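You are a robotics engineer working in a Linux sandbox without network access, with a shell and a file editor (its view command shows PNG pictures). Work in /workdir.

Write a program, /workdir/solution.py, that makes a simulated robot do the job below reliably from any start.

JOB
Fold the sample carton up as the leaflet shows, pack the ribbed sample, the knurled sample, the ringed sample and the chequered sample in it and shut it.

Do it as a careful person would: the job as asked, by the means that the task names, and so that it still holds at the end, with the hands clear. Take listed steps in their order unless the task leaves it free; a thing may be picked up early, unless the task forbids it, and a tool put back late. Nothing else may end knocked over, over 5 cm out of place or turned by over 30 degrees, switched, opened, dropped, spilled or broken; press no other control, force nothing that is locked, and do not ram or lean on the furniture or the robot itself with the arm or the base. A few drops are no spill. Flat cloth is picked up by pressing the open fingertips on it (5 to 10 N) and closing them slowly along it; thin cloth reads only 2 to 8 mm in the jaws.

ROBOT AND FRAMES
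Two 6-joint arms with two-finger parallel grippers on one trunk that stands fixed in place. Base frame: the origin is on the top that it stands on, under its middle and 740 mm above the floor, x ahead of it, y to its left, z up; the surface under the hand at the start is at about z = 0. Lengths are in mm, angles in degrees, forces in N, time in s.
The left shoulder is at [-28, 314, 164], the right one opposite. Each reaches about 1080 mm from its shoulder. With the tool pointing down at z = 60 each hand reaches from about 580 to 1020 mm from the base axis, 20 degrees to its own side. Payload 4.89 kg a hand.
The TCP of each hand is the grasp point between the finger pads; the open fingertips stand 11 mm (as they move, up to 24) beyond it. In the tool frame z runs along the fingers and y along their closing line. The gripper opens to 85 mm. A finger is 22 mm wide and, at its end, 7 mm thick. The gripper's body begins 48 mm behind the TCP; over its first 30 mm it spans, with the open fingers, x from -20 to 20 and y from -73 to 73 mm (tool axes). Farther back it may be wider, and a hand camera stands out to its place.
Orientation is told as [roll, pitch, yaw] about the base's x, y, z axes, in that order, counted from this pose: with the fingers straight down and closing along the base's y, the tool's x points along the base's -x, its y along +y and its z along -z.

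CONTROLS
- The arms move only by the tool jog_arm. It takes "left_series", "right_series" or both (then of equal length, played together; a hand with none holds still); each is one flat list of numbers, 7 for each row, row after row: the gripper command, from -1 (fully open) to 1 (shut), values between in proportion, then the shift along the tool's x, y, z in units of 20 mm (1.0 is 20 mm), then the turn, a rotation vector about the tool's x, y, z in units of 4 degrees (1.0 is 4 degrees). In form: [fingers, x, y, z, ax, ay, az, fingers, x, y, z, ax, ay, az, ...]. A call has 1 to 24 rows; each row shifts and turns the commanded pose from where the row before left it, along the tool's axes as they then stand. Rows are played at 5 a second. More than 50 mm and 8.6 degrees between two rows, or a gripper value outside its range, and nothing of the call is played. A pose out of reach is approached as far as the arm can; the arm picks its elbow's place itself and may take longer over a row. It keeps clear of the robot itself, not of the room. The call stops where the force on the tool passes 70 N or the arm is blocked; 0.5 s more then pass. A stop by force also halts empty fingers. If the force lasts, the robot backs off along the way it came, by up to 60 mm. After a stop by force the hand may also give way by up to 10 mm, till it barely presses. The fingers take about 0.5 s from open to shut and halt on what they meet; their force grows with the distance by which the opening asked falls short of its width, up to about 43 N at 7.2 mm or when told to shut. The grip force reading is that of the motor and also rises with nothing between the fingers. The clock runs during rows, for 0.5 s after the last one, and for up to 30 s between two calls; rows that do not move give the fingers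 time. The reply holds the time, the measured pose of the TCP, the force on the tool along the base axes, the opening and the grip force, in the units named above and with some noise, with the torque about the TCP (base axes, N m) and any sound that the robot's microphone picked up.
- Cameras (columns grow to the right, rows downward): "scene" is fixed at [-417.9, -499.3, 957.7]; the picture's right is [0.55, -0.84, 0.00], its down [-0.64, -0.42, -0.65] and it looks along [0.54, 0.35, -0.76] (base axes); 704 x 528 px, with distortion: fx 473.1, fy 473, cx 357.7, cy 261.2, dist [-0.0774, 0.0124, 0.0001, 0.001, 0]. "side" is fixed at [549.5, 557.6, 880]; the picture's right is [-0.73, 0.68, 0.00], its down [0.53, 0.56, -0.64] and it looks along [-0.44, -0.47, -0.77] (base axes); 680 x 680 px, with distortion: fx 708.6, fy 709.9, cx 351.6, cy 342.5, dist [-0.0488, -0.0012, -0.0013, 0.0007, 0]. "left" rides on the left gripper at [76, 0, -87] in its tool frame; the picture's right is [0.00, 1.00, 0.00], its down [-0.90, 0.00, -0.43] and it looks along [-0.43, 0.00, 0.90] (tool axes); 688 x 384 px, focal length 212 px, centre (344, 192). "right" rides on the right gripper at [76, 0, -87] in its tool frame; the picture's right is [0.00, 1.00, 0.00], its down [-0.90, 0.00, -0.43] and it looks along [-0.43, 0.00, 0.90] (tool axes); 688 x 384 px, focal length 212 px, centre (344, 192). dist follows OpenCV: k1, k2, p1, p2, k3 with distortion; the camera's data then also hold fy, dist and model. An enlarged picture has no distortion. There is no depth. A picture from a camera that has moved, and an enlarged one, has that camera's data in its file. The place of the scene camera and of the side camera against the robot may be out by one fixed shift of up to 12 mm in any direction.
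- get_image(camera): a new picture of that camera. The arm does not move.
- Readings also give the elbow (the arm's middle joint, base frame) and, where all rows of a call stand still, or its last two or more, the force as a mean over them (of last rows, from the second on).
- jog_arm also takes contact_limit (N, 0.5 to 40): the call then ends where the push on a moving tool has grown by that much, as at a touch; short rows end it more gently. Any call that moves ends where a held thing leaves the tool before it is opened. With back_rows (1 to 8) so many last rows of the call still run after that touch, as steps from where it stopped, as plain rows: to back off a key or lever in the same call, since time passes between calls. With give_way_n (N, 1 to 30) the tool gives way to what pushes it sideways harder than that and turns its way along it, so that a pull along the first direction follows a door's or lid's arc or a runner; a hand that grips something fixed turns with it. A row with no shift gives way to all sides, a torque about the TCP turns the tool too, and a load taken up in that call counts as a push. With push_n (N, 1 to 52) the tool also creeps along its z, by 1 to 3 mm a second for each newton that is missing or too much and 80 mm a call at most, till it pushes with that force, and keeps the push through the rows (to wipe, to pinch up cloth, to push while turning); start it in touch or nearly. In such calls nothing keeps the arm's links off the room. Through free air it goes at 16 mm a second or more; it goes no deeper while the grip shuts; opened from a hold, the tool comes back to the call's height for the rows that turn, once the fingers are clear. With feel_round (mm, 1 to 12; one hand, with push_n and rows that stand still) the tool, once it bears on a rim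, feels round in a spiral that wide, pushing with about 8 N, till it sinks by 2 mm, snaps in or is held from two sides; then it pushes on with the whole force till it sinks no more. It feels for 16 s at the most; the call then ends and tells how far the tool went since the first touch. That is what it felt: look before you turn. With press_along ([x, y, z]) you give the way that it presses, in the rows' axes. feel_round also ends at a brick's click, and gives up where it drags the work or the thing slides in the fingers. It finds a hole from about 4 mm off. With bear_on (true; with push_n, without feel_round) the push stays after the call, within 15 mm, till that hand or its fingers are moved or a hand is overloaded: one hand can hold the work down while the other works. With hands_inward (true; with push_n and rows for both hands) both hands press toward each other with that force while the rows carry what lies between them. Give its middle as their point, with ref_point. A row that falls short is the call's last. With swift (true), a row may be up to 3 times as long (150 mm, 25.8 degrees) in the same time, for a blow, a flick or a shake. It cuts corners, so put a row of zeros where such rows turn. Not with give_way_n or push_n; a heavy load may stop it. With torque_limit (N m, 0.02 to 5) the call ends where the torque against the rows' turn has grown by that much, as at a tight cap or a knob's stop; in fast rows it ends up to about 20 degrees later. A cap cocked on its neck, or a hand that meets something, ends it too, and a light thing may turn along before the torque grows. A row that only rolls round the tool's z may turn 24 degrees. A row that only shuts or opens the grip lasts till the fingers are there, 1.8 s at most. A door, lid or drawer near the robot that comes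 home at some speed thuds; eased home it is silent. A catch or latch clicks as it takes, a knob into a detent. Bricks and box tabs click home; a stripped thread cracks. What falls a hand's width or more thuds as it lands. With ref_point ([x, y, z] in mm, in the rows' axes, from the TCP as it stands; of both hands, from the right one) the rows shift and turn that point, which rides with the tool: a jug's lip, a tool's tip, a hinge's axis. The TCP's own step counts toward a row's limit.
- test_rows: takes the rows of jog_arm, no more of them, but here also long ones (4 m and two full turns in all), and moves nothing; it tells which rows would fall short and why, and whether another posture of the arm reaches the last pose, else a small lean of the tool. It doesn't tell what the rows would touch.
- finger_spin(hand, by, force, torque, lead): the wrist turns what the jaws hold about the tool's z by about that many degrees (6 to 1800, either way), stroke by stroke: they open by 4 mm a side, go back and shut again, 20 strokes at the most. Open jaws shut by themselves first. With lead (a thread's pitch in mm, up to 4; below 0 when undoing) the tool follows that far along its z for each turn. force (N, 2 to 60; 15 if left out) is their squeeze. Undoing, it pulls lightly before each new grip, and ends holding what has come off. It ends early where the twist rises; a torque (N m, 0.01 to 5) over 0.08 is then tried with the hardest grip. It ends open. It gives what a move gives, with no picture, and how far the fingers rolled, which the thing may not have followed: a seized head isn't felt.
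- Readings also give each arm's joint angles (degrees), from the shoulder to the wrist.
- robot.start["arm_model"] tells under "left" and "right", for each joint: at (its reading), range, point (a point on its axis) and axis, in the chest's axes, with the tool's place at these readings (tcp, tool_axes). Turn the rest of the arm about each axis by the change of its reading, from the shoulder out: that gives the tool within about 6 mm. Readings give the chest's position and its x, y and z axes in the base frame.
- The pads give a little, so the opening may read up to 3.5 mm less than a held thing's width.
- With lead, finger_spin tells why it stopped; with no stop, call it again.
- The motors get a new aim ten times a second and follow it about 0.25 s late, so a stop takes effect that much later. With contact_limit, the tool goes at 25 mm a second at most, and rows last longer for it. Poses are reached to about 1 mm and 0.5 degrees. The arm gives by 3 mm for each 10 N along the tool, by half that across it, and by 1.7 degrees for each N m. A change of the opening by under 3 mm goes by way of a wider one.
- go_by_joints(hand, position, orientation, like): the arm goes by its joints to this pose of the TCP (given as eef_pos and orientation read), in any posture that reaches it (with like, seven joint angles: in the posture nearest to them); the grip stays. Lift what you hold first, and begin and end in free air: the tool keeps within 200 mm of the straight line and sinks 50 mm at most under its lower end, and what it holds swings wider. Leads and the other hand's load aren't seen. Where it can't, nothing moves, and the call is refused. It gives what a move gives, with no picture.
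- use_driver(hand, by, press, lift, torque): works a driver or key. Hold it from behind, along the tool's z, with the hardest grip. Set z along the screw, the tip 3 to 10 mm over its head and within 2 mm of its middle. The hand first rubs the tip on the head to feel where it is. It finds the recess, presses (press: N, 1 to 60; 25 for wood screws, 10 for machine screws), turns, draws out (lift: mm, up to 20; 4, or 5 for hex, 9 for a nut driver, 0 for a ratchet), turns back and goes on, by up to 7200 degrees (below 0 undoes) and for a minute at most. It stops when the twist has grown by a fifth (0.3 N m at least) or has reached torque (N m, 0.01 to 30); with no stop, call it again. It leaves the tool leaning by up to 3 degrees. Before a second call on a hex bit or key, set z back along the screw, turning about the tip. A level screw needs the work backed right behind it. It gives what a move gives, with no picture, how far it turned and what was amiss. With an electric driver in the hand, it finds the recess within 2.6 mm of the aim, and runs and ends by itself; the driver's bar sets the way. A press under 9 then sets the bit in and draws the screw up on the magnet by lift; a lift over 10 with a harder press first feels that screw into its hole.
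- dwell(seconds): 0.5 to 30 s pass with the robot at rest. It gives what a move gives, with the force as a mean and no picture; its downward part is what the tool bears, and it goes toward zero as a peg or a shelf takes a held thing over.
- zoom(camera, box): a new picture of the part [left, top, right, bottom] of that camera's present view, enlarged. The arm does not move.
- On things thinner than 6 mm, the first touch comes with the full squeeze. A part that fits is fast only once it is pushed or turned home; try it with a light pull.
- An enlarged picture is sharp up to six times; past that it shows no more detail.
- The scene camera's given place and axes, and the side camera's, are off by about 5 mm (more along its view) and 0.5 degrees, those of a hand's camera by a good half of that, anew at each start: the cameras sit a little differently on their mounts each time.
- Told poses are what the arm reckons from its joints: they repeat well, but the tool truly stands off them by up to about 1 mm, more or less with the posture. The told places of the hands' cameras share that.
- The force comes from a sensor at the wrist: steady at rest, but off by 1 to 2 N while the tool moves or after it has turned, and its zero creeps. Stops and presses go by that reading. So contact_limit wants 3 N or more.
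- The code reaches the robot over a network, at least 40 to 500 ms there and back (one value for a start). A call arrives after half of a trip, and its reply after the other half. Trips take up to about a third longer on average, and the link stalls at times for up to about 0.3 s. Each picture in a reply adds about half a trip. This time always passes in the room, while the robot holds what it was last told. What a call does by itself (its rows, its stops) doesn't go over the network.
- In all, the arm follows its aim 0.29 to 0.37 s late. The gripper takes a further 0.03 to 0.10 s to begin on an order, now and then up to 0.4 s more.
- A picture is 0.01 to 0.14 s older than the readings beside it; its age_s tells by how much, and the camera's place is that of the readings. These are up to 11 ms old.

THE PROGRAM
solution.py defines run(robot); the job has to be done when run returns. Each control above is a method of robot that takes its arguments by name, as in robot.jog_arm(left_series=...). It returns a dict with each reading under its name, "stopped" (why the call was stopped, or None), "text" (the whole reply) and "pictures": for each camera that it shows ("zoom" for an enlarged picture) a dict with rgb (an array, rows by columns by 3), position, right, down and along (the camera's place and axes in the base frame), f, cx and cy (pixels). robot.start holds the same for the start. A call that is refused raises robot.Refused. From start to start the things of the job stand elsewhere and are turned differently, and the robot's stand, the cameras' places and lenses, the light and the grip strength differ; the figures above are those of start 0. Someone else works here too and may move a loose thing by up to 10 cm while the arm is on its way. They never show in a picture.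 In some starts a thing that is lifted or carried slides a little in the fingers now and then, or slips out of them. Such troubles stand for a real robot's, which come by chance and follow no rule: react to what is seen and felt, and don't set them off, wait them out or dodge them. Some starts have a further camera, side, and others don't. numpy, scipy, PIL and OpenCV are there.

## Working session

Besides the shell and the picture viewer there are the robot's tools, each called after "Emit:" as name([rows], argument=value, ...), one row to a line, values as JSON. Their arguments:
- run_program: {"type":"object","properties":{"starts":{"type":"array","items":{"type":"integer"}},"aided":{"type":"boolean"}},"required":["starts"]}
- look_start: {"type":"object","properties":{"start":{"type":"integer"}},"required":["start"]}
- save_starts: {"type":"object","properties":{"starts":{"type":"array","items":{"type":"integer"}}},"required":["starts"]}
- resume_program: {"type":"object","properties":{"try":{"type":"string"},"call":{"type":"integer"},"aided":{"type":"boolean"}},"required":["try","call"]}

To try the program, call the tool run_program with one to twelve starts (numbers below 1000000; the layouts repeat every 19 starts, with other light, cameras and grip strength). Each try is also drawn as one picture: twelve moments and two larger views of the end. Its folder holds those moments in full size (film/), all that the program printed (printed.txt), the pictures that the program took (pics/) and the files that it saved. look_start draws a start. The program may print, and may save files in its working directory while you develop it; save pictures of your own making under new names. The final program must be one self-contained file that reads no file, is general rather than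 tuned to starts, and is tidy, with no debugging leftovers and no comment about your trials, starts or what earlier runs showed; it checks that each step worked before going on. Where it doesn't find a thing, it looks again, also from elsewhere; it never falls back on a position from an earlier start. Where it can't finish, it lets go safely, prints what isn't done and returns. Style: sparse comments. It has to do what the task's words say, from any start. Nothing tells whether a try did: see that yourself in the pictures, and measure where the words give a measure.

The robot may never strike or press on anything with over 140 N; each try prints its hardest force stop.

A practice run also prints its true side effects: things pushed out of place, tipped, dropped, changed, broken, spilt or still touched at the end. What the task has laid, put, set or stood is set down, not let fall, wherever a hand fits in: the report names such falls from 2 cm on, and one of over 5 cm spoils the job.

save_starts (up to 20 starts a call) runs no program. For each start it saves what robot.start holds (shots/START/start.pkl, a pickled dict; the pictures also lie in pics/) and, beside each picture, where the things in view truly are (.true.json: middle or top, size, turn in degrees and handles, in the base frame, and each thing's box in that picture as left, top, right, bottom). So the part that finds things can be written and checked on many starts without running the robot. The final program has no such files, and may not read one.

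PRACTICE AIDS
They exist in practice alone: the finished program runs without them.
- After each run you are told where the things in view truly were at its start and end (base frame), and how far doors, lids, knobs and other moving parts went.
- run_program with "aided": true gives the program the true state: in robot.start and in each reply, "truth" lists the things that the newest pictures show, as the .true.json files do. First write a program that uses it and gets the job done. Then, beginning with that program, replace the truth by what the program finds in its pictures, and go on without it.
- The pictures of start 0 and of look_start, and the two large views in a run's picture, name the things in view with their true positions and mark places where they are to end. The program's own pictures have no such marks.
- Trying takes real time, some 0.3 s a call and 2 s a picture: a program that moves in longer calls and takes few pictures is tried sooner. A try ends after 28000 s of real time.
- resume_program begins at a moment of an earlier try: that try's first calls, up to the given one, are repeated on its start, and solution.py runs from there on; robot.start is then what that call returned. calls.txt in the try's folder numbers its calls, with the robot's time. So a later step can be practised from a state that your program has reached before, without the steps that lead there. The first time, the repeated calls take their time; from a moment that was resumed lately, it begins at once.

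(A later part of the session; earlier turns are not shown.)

```bash
cd /workdir && wc -l lib0.py kin.py core.py model.py ops.py act.py plan.py see.py job.py aid.py dbg.py && cat lib0.py kin.py core.py
```

```text
   52 lib0.py
  116 kin.py
  129 core.py
   82 model.py
  177 ops.py
  148 act.py
  222 plan.py
   26 see.py
  296 job.py
   35 aid.py
   83 dbg.py
 1366 total
"""Folds the sample carton with two hands, packs the four samples in it and shuts it."""
import math
import re
from collections import Counter
from contextlib import suppress

import cv2
import numpy as np
from scipy import ndimage
from scipy.sparse import csr_matrix
from scipy.sparse.csgraph import dijkstra
from scipy.spatial import cKDTree
from scipy.spatial.transform import Rotation as Rot

X, Y, Z = np.eye(3)
SIDE = {'left': 1., 'right': -1.}
OTHER = {'left': 'right', 'right': 'left'}


class Failed(Exception):
    pass


def V(*a):
    return np.array(a, float)


def unit(a):
    return a / np.linalg.norm(a, axis=-1, keepdims=True)


def dot(a, b):
    return (a * b).sum(-1)


def cs(a):
    return math.cos(math.radians(a)), math.sin(math.radians(a))


def level(a):
    return V(*cs(a), 0)


def rv(axis, deg):
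    return cv2.Rodrigues(unit(axis) * math.radians(deg))[0]


def tool(cam, toward=X, tilt=0.):
    """Fingers down with the camera on the side cam, then the wrist leant toward a level direction."""
    return rv(np.cross(Z, toward), tilt) @ np.stack([cam, np.cross(cam, Z), -Z], 1)


# The arms

LIMITS = np.array([[-170, 170], [-95, 112], [2, 164], [-66, 273], [-170, 170], [-175, 175]], float)


def arm_ik(h, P, R):
    """Elbow-up joint angles (N, 6), a reach mask and the link points for TCP poses."""
    s = SIDE[h]
    foot = V(60, 420 * s, 164)
    z = R[:, :, 2]
    w = P - z * 242
    r = np.hypot(w[:, 0] - foot[0], w[:, 1] - foot[1])
    a = np.arctan2(w[:, 1] - foot[1], w[:, 0] - foot[0]) + s * np.arcsin(134 / np.maximum(r, 135))
    d = np.stack([np.cos(a), np.sin(a), 0 * a], 1)
    n = np.stack([-d[:, 1], d[:, 0], 0 * a], 1)
    a5 = np.cross(z, n)
    a5 /= np.maximum(np.linalg.norm(a5, axis=1), 1e-6)[:, None]
    w1 = w - a5 * 100
    x, y = dot(w1 - foot, d), w1[:, 2] - foot[2]
    c = (x * x + y * y - 425 ** 2 - 392 ** 2) / (2 * 425 * 392)
    ok = (r > 136) & (abs(c) < 1)
    c = np.clip(c, -1, 1)
    q3 = np.arccos(c)
    q2 = np.arctan2(x, y) - np.arctan2(392 * np.sin(q3), 425 + 392 * c)
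    q4 = q2 + q3 + np.pi / 2 - np.arctan2(dot(a5, d), a5[:, 2])
    q5 = np.arccos(np.clip(-s * dot(z, n), -1, 1))
    q6 = -s * np.arctan2(dot(R[:, :, 1], a5), -dot(R[:, :, 0], a5))
    q = np.degrees(np.stack([-s * a, q2, q3, q4, q5, q6], 1))
    q[:, 0] = (q[:, 0] + 180) % 360 - 180
    q[:, 3] = (q[:, 3] + 76) % 360 - 76
    elbow = foot + 425 * (d * np.sin(q2)[:, None] + Z * np.cos(q2)[:, None])
    return q, ok, (foot + 0 * w, -s * n, elbow, w1, w, a5)


def arm_fk(h, q):
    s = SIDE[h]
    q1, q2, q3, q4, q5, q6 = np.radians(q).T[:, :, None]
    d = X * np.cos(q1) - Y * s * np.sin(q1)
    m = s * np.cross(d, Z)
    along = lambda a: d * np.sin(a) + Z * np.cos(a)
    a5 = along(q2 + q3 + np.pi / 2 - q4)
    z = m * np.cos(q5) + along(q2 + q3 + np.pi - q4) * np.sin(q5)
    x = -a5 * np.cos(q6) + s * np.cross(z, a5) * np.sin(q6)
    P = V(60, 420 * s, 164) + 425 * along(q2) + 392 * along(q2 + q3) + 134 * m + 100 * a5 + 242 * z
    return P, np.stack([x, np.cross(z, x), z], 2)


def tip_z(w):
    return np.interp(w, [0, 20, 42, 65, 85], [24, 23.6, 21.7, 17.3, 11])


def hand_balls(w):
    t, f, B = tip_z(w), w / 85, []
    for s in (-1, 1):
        B += [[0, s * (w / 2 + 2), t - 10, 11], [0, s * (w / 2 + 2), t - 26, 12], [0, s * (w / 2 + 17), t - 50, 17],
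              [0, s * (39 + 27 * f), -45 - 18 * f, 15], [0, s * (53 + 11 * f), -64 - 21 * f, 14]]
    B += [[0, 0, -62, 20], [0, 22, -82, 22], [0, -22, -82, 22], [0, 0, -120, 39], [0, 0, -150, 39],
          [-43, 0, -103, 23], [78, 0, -102, 22], [52, 0, -117, 14]]
    return np.array(B, float)


def chain(a, b, r, n):
    t = np.linspace(0, 1, n)[:, None]
    c = a[..., None, :] + (b - a)[..., None, :] * t
    return np.concatenate([c, np.full(c.shape[:-1] + (1,), r)], -1).astype(np.float32)


class Arm:
    """An arm at N poses, as rows of balls (x, y, z, radius)."""

    def __init__(self, h, P, R, w=0.):
        P, R = np.reshape(P, (-1, 3)), np.reshape(R, (-1, 3, 3))
        self.q, self.ok, (foot, m, e, w1, wc, a5) = arm_ik(h, P, R)
        z = R[:, :, 2]
        H = np.stack([hand_balls(x) for x in w]) if np.ndim(w) else hand_balls(w)[None]
        c = H[..., :3] @ R.transpose(0, 2, 1) + P[:, None]
        self.hand = np.concatenate([c, H[..., 3:] + 0 * c[..., :1]], -1).astype(np.float32)
        cat = lambda *a: np.concatenate(a, 1)
        self.root = cat(chain(foot - Z * 130, foot + Z * 15, 68, 4), chain(foot + m * 50, foot + m * 150, 74, 3),
                        chain(foot + m * 138, e + m * 138, 66, 9)[:, 1:])
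        self.fore = cat(chain(e + m * 150, e + m * 75, 98, 1), chain(e + m * 75, e, 70, 2), chain(e + m * 7, w1 - m * 134, 55, 10)[:, 1:])
        self.wrist = cat(chain(w1 - m * 140, w1, 43, 4), chain(w1 + a5 * 45, wc, 43, 2), chain(wc - z * 20, wc + z * 65, 41, 3))
        self.end = cat(self.wrist, self.hand)
        self.all = cat(self.root, self.fore, self.end)

    def room(self):
        """Millimetres to spare from the arm's own limits and links, the mast, the table and the wall behind it."""
        joints = np.minimum(self.q - LIMITS[:, 0], LIMITS[:, 1] - self.q).min(1)
        bent = np.minimum(self.q[:, 4], 180 - self.q[:, 4]) - 15
        r = np.min([4 * joints, 4 * bent, gap(self.end, self.root) - 25, gap(self.hand, self.fore) - 13,
                    gap(self.all[:, 7:], MAST), (self.wrist[..., 2] - self.wrist[..., 3]).min(1) - 10,
                    665 - (self.all[..., 0] + self.all[..., 3]).max(1)], 0)
        return np.where(self.ok, r, -200)


def gap(A, B):
    a, b = A[..., :3], np.swapaxes(B[..., :3], -1, -2)
    d2 = (a * a).sum(-1)[..., None] + (b * b).sum(-2)[..., None, :] - 2 * (a @ b)
    return (np.sqrt(np.maximum(d2, 0)) - A[..., 3:] - B[..., None, :, 3]).min((-1, -2))


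MAST = np.vstack([chain(V(0, 0, 20), V(0, 0, 70), 47, 2), chain(V(-90, 0, 108), V(50, 0, 108), 32, 6),
                  chain(V(0, 0, 120), V(-150, 0, 770), 25, 20), [(-120, 0, 830, 80)]])


def block_gap(B, block):
    """Distance of balls to a block (x, y, yaw, half length, half depth, height, run of its sloping front)."""
    x, y, yaw, hl, hd, top, run = block
    c, s = math.cos(math.radians(yaw)), math.sin(math.radians(yaw))
    dx, dy = B[..., 0] - x, B[..., 1] - y
    a, b, z = dx * c + dy * s, dy * c - dx * s, B[..., 2]
    out = np.maximum(abs(b) - hd, z - top)
    out = np.maximum(out, (z * run - (b + hd) * top) / math.hypot(top, run))
    side = abs(a) - hl
    d = np.where((out > 0) & (side > 0), np.hypot(out, side), np.maximum(out, side))
    return (d - B[..., 3]).min(-1)


def tip_corner(R, way):
    """From the middle of the shut fingertips to their corner that leads along way."""
    return sum(R[:, i] * half * np.clip(200 * (R[:, i] @ way), -1, 1) for i, half in ((0, 11), (1, 6.5)))


class Path:
    """Fingertip places, tool axes and openings."""

    def __init__(self, steps):
        self.tip, self.R, self.w = (np.array(x, float) for x in zip(*steps))

    def __len__(self):
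        return len(self.w)

    def __iter__(self):
        return zip(self.tip, self.R, self.w)

    def __getitem__(self, i):
        return Path([(self.tip[k], self.R[k], self.w[k]) for k in np.atleast_1d(np.arange(len(self))[i])])

    def __add__(self, other):
        return Path([*self, *other])

    def shifted(self, d):
        return Path(zip(self.tip + d, self.R, self.w))

    def placed(self, at):
        return Path(zip(to_base(at, self.tip), rv(Z, at[2]) @ self.R, self.w))

    def opened(self, w):
        """The same poses of the wrist with another opening."""
        return Path(zip(self.tcp + self.R[:, :, 2] * tip_z(w), self.R, np.full(len(self), w)))

    def few(self, n):
        return self[np.unique(np.linspace(0, len(self) - 1, n).astype(int))]

    @property
    def tcp(self):
        return self.tip - self.R[:, :, 2] * tip_z(self.w)[:, None]

    def arm(self, h):
        return Arm(h, self.tcp, self.R, self.w)

    def dense(self, step=45., turn=8.):
        out = [next(iter(self))]
        for (p, R, w), (q, Q, v) in zip(self, list(self)[1:]):
            r = Rot.from_matrix(R.T @ Q).as_rotvec()
            far = np.linalg.norm(q - Q[:, 2] * tip_z(v) - p + R[:, 2] * tip_z(w))
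            n = max(1, math.ceil(far / step), math.ceil(np.degrees(np.linalg.norm(r)) / turn))
            out += [(p + (q - p) * k / n, R @ cv2.Rodrigues(r * k / n)[0], w + (v - w) * k / n) for k in range(1, n + 1)]
        return Path(out)

    def rows(self):
        P, R, out = self.tcp, self.R, []
        for k in range(1, len(self)):
            out += [np.clip(1 - 2 * self.w[k] / 85, -1, 1), *(R[k - 1].T @ (P[k] - P[k - 1]) / 20),
                    *(Rot.from_matrix(R[k - 1].T @ R[k]).as_rotvec(degrees=True) / 4)]
        return [float(x) for x in out]


def pose(tip, R, w=0.):
    return Path([(tip, R, w)])


def joined(paths):
    return Path(step for path in paths for step in path)


def evened(paths):
    """The paths of both hands, the shorter one waiting at its end."""
    n = max(map(len, paths.values()))
    return {h: p[np.minimum(np.arange(n), len(p) - 1)] for h, p in paths.items()}


class Hands:
    """Plays paths and keeps track of where the hands were told to be."""

    def __init__(self, robot):
        self.robot, self.last, self.clicks = robot, robot.start, 0
        self.at = {h: self.read(h, self.width(h)) for h in SIDE}

    def read(self, h, w=None):
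        w = self.at[h].w[0] if w is None else w
        R = Rot.from_euler('xyz', self.last[h + '_orientation'], degrees=True).as_matrix() * (-1, 1, -1)
        return pose(V(*self.last[h + '_eef_pos']) + R[:, 2] * tip_z(w), R, w)

    def force(self, h):
        return V(*self.last[h + '_wrist_force'])

    def width(self, h):
        return self.last[h + '_grip_width']

    def play(self, paths, step=45., carrying=False, **options):
        """Runs the paths; tells why if the robot stopped on the way."""
        for _ in range(60):
            paths = evened({h: (self.at[h] + p).dense(step) for h, p in paths.items()})
            n = max(map(len, paths.values()))
            self.last = self.robot.jog_arm(**{h + '_series': p[:25].rows() for h, p in paths.items()}, **options)
            self.clicks += str(self.last.get('heard')).count('click')
            stop = self.last['stopped']
            row = re.search(r'row (\d+)', stop or '')
            done = min(n - 1, int(row[1]) if row else 24)
            for h, p in paths.items():
                off = np.linalg.norm(self.read(h, p.w[done]).tip - p.tip[done])
                slack = (4 if h + ' hand out of reach' in self.last['text'] else 14) + np.linalg.norm(self.force(h)) / 2
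                if not stop and 'push_n' not in options and off > slack:
                    stop = 'the %s arm fell short' % h
            for h, p in paths.items():
                self.at[h] = self.read(h, p.w[done]) if stop or 'push_n' in options else p[done]
            # Card that springs off a pushing finger counts as a lost load; that is no reason to end.
            if stop and (carrying or 'left the tool' not in stop):
                return stop
            if not stop and done == n - 1:
                return None
            paths = {h: p[done + (not stop):] for h, p in paths.items()}
        return 'the hands make no headway'

    def must(self, paths, **options):
        stop = self.play(paths, **options)
        if stop:
            raise Failed(stop)

    def grip(self, h, w):
        self.must({h: self.at[h].opened(w)[[0, 0, 0]]})

    def dwell(self, seconds):
        self.last = self.robot.dwell(seconds=seconds)
```

```bash
cd /workdir && cat model.py act.py
```

```text
# The carton, in a frame at the middle of its base: u along x, v along y toward the front wall

def mirrored(half):
    return half + [(-u, v) for u, v in half[::-1]]


def blank():
    """Each panel of the flat blank: parent, a point on its crease, the way out from there, outline."""
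    P = {'base': (None, None, None, mirrored([(81.5, -86.5), (81.5, 86.5)])),
         'front': ('base', (0, 86.5), Y, mirrored([(83, 86.5), (83, 138)])),
         'top': ('front', (0, 138), Y, mirrored([(79, 138), (79, 145.5)])),
         'inner': ('top', (0, 145.5), Y, mirrored([(78, 145.5), (76, 192.7)])),
         'back': ('base', (0, -86.5), -Y, mirrored([(83, -137.5), (83, -86.5)])),
         'lid': ('back', (0, -137.5), -Y, mirrored([(76.5, -300.5), (76.5, -137.5)])),
         'flap': ('lid', (0, -300.5), -Y, mirrored([(60, -344), (71, -300.5)]))}
    for s in (1, -1):
        P['side', s] = 'base', (81.5 * s, 0), X * s, [(u * s, v) for u, v in ((81.5, -83), (131.5, -83), (131.5, 83), (81.5, 83))]
        P['wing', s] = 'lid', (76.5 * s, 0), X * s, [
            (u * s, v) for u, v in ((76.5, -293), (119.5, -276), (119.5, -189), (100, -160), (76.5, -142))]
        for t in (1, -1):
            P['ear', s, t] = ('side', s), (0, 83 * t), Y * t, [
                (u * s, v * t) for u, v in ((84, 83), (130.5, 83), (130.5, 121), (120.5, 141), (84, 141))]
    return P


PANELS = blank()


class Shape:
    """The carton in its own frame with its creases at the given angles."""

    def __init__(self, folds):
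        self.folds, self.T, self.raised = folds, {}, []
        rim = []
        for name, (parent, crease, out, outline) in PANELS.items():
            R, t = np.eye(3), 0 * Z
            if parent:
                c, Q = V(*crease, 1.5), rv(np.cross(out, Z), folds.get(name, 0))
                R, t = self.T[parent]
                R, t = R @ Q, R @ (c - Q @ c) + t
            self.T[name] = R, t
            corners = self.points(name, outline)
            if corners[:, 2].max() > 4:
                self.raised.append(name)
            for a, b in zip(corners, np.roll(corners, 1, 0)):
                rim += list(np.linspace(a, b, 1 + int(np.linalg.norm(a - b) / 25), endpoint=False))
        # A flat panel may lie under the mast's foot, but not the lid once its edges stand up.
        if 'flap' in self.raised:
            rim += list(self.points('lid', [(u, v) for u in (-76, -25, 25, 76) for v in (-140, -180, -220, -260)], 5))
        self.rim = np.array(rim)

    def points(self, name, uv, z=1.5):
        R, t = self.T[name]
        return np.c_[uv, np.full(len(uv), z)] @ R.T + t

    def __getitem__(self, name):
        return self.folds.get(name, 0)

    def but(self, changes):
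        return Shape({**self.folds, **changes})

    def gap(self, balls):
        """Distance of rows of balls to the raised panels."""
        d = np.full(len(balls), 99.)
        for name in self.raised:
            (R, t), uv = self.T[name], np.array(PANELS[name][3])
            p = (balls[..., :3] - t) @ R
            off = p - np.clip(p, [*uv.min(0), 0], [*uv.max(0), 3])
            d = np.minimum(d, (np.linalg.norm(off, axis=-1) - balls[..., 3]).min(-1))
        return d


def to_base(at, p):
    return p @ rv(Z, at[2]).T + V(at[0], at[1], 0)


def to_carton(at, p):
    q = np.array(p, float)
    q[..., :3] = (q[..., :3] - V(at[0], at[1], 0)) @ rv(Z, at[2])
    return q


PARK = {h: pose(V(400, 540 * s, 310), tool(-X)) for h, s in SIDE.items()}
SWERVES = [(high, level(a) * d + Z * z) for high, d, z in (
    (85, 0, 0), (85, 45, 0), (85, 100, 0), (170, 0, 0), (85, 90, 140), (265, 0, 0), (265, 80, 0), (345, 0, 0))
    for a in range(0, 360 if d else 1, 45)]


class Cell(Hands):
    """Takes the hands past each other, the carton and the things on the table."""

    def __init__(self, robot):
        super().__init__(robot)
        self.blocks, self.shape = [], Shape({})
        self.holder = self.loaded = self.place = None

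    def free(self, A, blocks=None):
        return np.min([A.room(), A.hand[:, 0, 0] + 85] + [block_gap(A.all, b) for b in blocks or self.blocks], 0)

    def room(self, h, path, other=None, place=None, loaded=False):
        A = path.arm(h)
        r = [self.free(A)]
        if other is not None:
            r.append(gap(A.all, other.arm(OTHER[h]).all))
        if place is not None:
            r.append(self.shape.gap(to_carton(place, A.end)) + 6)
        if loaded:
            load = np.c_[path.tip + Z * 8, np.full(len(path), 30)][:, None]
            r += [self.shape.gap(to_carton(place, load)), gap(load, MAST), gap(load, A.root)]
        return np.min(r, 0)

    def route(self, h, a, b, high, swerve):
        a1, b1 = (p.shifted(Z * max(0, high - p.tip[0, 2])) for p in (a, b))
        q = (a1 + b1).arm(h).q
        n = 2 + int(abs(q[1] - q[0]).max() / 7) + 3 * swerve.any()
        P, R = arm_fk(h, np.linspace(q[0], q[1], n))
        w = np.linspace(a.w[0], b.w[0], n)
        tip = P + R[:, :, 2] * tip_z(w)[:, None] + np.sin(np.linspace(0, np.pi, n))[:, None] * swerve
        tip[:, 0], tip[:, 2] = np.minimum(tip[:, 0], 530), np.maximum(tip[:, 2], high)
        return (a + a1 + Path(zip(tip, R, w))[1:] + b).dense()

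    def best_route(self, h, a, b, *around):
        best = None
        for high, swerve in SWERVES:
            path = self.route(h, a, b, high, swerve)
            r = self.room(h, path, *around)
            gone = np.r_[0, np.cumsum(np.linalg.norm(np.diff(path.tip, axis=0), axis=1))]
            grace = np.maximum(12 - r[0] - gone / 12, (12 - r[-1] - (gone[-1] - gone) / 12) * (r[-1] > 0))
            score = (r + np.maximum(grace, 0)).min()
            if best is None or score > best[0]:
                best = score, path
            if score >= 10 or r[-1] < 0:
                break
        return best

    def arrange(self, goals):
        """Brings the hands to their goals: together if that is clear, else in turn, else by way of their rest."""
        options = []
        if len(goals) == 2:
            routes = {h: self.best_route(h, self.at[h], g, None, self.place) for h, g in goals.items()}
            paths = evened({h: p for h, (_, p) in routes.items()})
            A, B = (p.arm(h).all for h, p in paths.items())
            apart = gap(A, B)
            lagged = min(gap(A[1:], B[:-1]).min(), gap(A[:-1], B[1:]).min()) - 10
            lagged += max(0, 22 - min(apart[0], apart[-1]))
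            options.append((min(lagged, *(s for s, _ in routes.values())), [paths]))
        moves, known = list(goals.items()), {}
        rests = [r for r in ([], ['left'], ['right'], ['left', 'right'], ['right', 'left']) if {*r} <= {*goals} - {self.loaded}]
        for order in ([(h, PARK[h]) for h in rest] + moves[::k] for rest in rests for k in (1, -1)):
            if options and options[-1][0] >= 8:
                break
            at, steps, score = dict(self.at), [], 99
            for h, g in order:
                key = id(at[h]), id(g), id(at[OTHER[h]])
                s, path = known[key] = known.get(key) or self.best_route(h, at[h], g, at[OTHER[h]], self.place, h == self.loaded)
                at[h], score = g, min(score, s)
                steps.append({h: path})
            options.append((score, steps))
        score, steps = max(options, key=lambda o: o[0])
        if score < -3:
            raise Failed('there is no clear way for the arms')
        for paths in steps:
            self.must({h: p[1:] + p[-1] for h, p in paths.items()}, carrying=bool(self.loaded))
            for h in paths:
                self.at[h] = self.read(h)

    def lower(self, goals):
        self.must({h: g.shifted(Z * 22) for h, g in goals.items()}, step=22)
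        self.must({h: g[[0, 0]] for h, g in goals.items()}, step=5, contact_limit=12)

    def hold(self, h, force):
        spot, self.holder = self.at[h].tip[0], h
        self.must({h: self.at[h][[0] * 8]}, push_n=force, bear_on=True, press_along=(-self.at[h].R[0, 2]).tolist())
        if abs(self.at[h].tip[0, 2] - spot[2] + 3) > 7:
            raise Failed('the holding finger is not on the carton')

    def release(self):
        h, self.holder = self.holder, None
        if h:
            self.play({h: self.at[h].shifted(Z * 12 - self.at[h].R[0, :, 2] * 20)}, step=12)
            self.at[h] = self.read(h)

    def set_down(self):
        """Lowers the sample till it is borne, and lets go of it."""
        h, self.loaded = self.loaded, None
        at = self.at[h]
        self.play({h: at.shifted(Z * (-2 - at.tip[0, 2] - tip_corner(at.R[0], -Z)[2]))}, step=2, contact_limit=3, carrying=True)
        self.play({h: self.at[h].shifted(Z * .5).opened(54)[[0, 0, 0]]})
        self.play({h: self.at[h].shifted(Z * 75)}, step=25)

    def retreat(self):
        """Lets go of whatever the hands touch; the holder goes last."""
        if self.loaded and self.width(self.loaded) > self.at[self.loaded].w[0] + 3:
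            self.set_down()
        for h in sorted(SIDE, key=lambda h: h == self.holder):
            at = self.at[h] = self.read(h)
            if at.tip[0, 2] < 180:
                if 1.5 < self.width(h) < 60 and h != self.holder:
                    at = at.opened(max(34, self.width(h) + 10))
                    self.play({h: at[[0, 0, 0]]})
                if self.play({h: at.shifted(-at.R[0, :, 2] * 65)}, step=15):
                    self.play({h: self.at[h].shifted(Z * 55)}, step=15)
                self.at[h] = self.read(h)
        self.holder = self.loaded = None

    def bear(self, h, start, out, push):
        """Feels for the table and then a panel's edge near start; tells their offset and how far the hand gives."""
        near = start.shifted(out * 8)
        idle, dz = self.force(h), 0.
        for _ in range(4):
            dz -= 1.8
            self.must({h: near.shifted(Z * dz)[[0, 0]]}, step=1.1)
            felt = (self.force(h) - idle)[2]
            if felt > 2:
                break
        dz += felt / 3.5 + .2
        self.must({h: near.shifted(Z * dz)})
        self.play({h: start.shifted(Z * dz - out * 6)}, step=2, contact_limit=3)
        felt = 0.
        for _ in range(4):
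            self.must({h: self.at[h].shifted(out * (felt - push) / 3.8)[[0, 0]]})
            felt = (self.force(h) - idle) @ out
            if felt > .8 * push:
                break
        offset = self.at[h].tip[0] - start.tip[0] + out * felt / 4
        if felt < push / 2 or abs(offset @ out) > 8:
            raise Failed('the edge is not felt where it was seen')
        return offset, felt / 4
```

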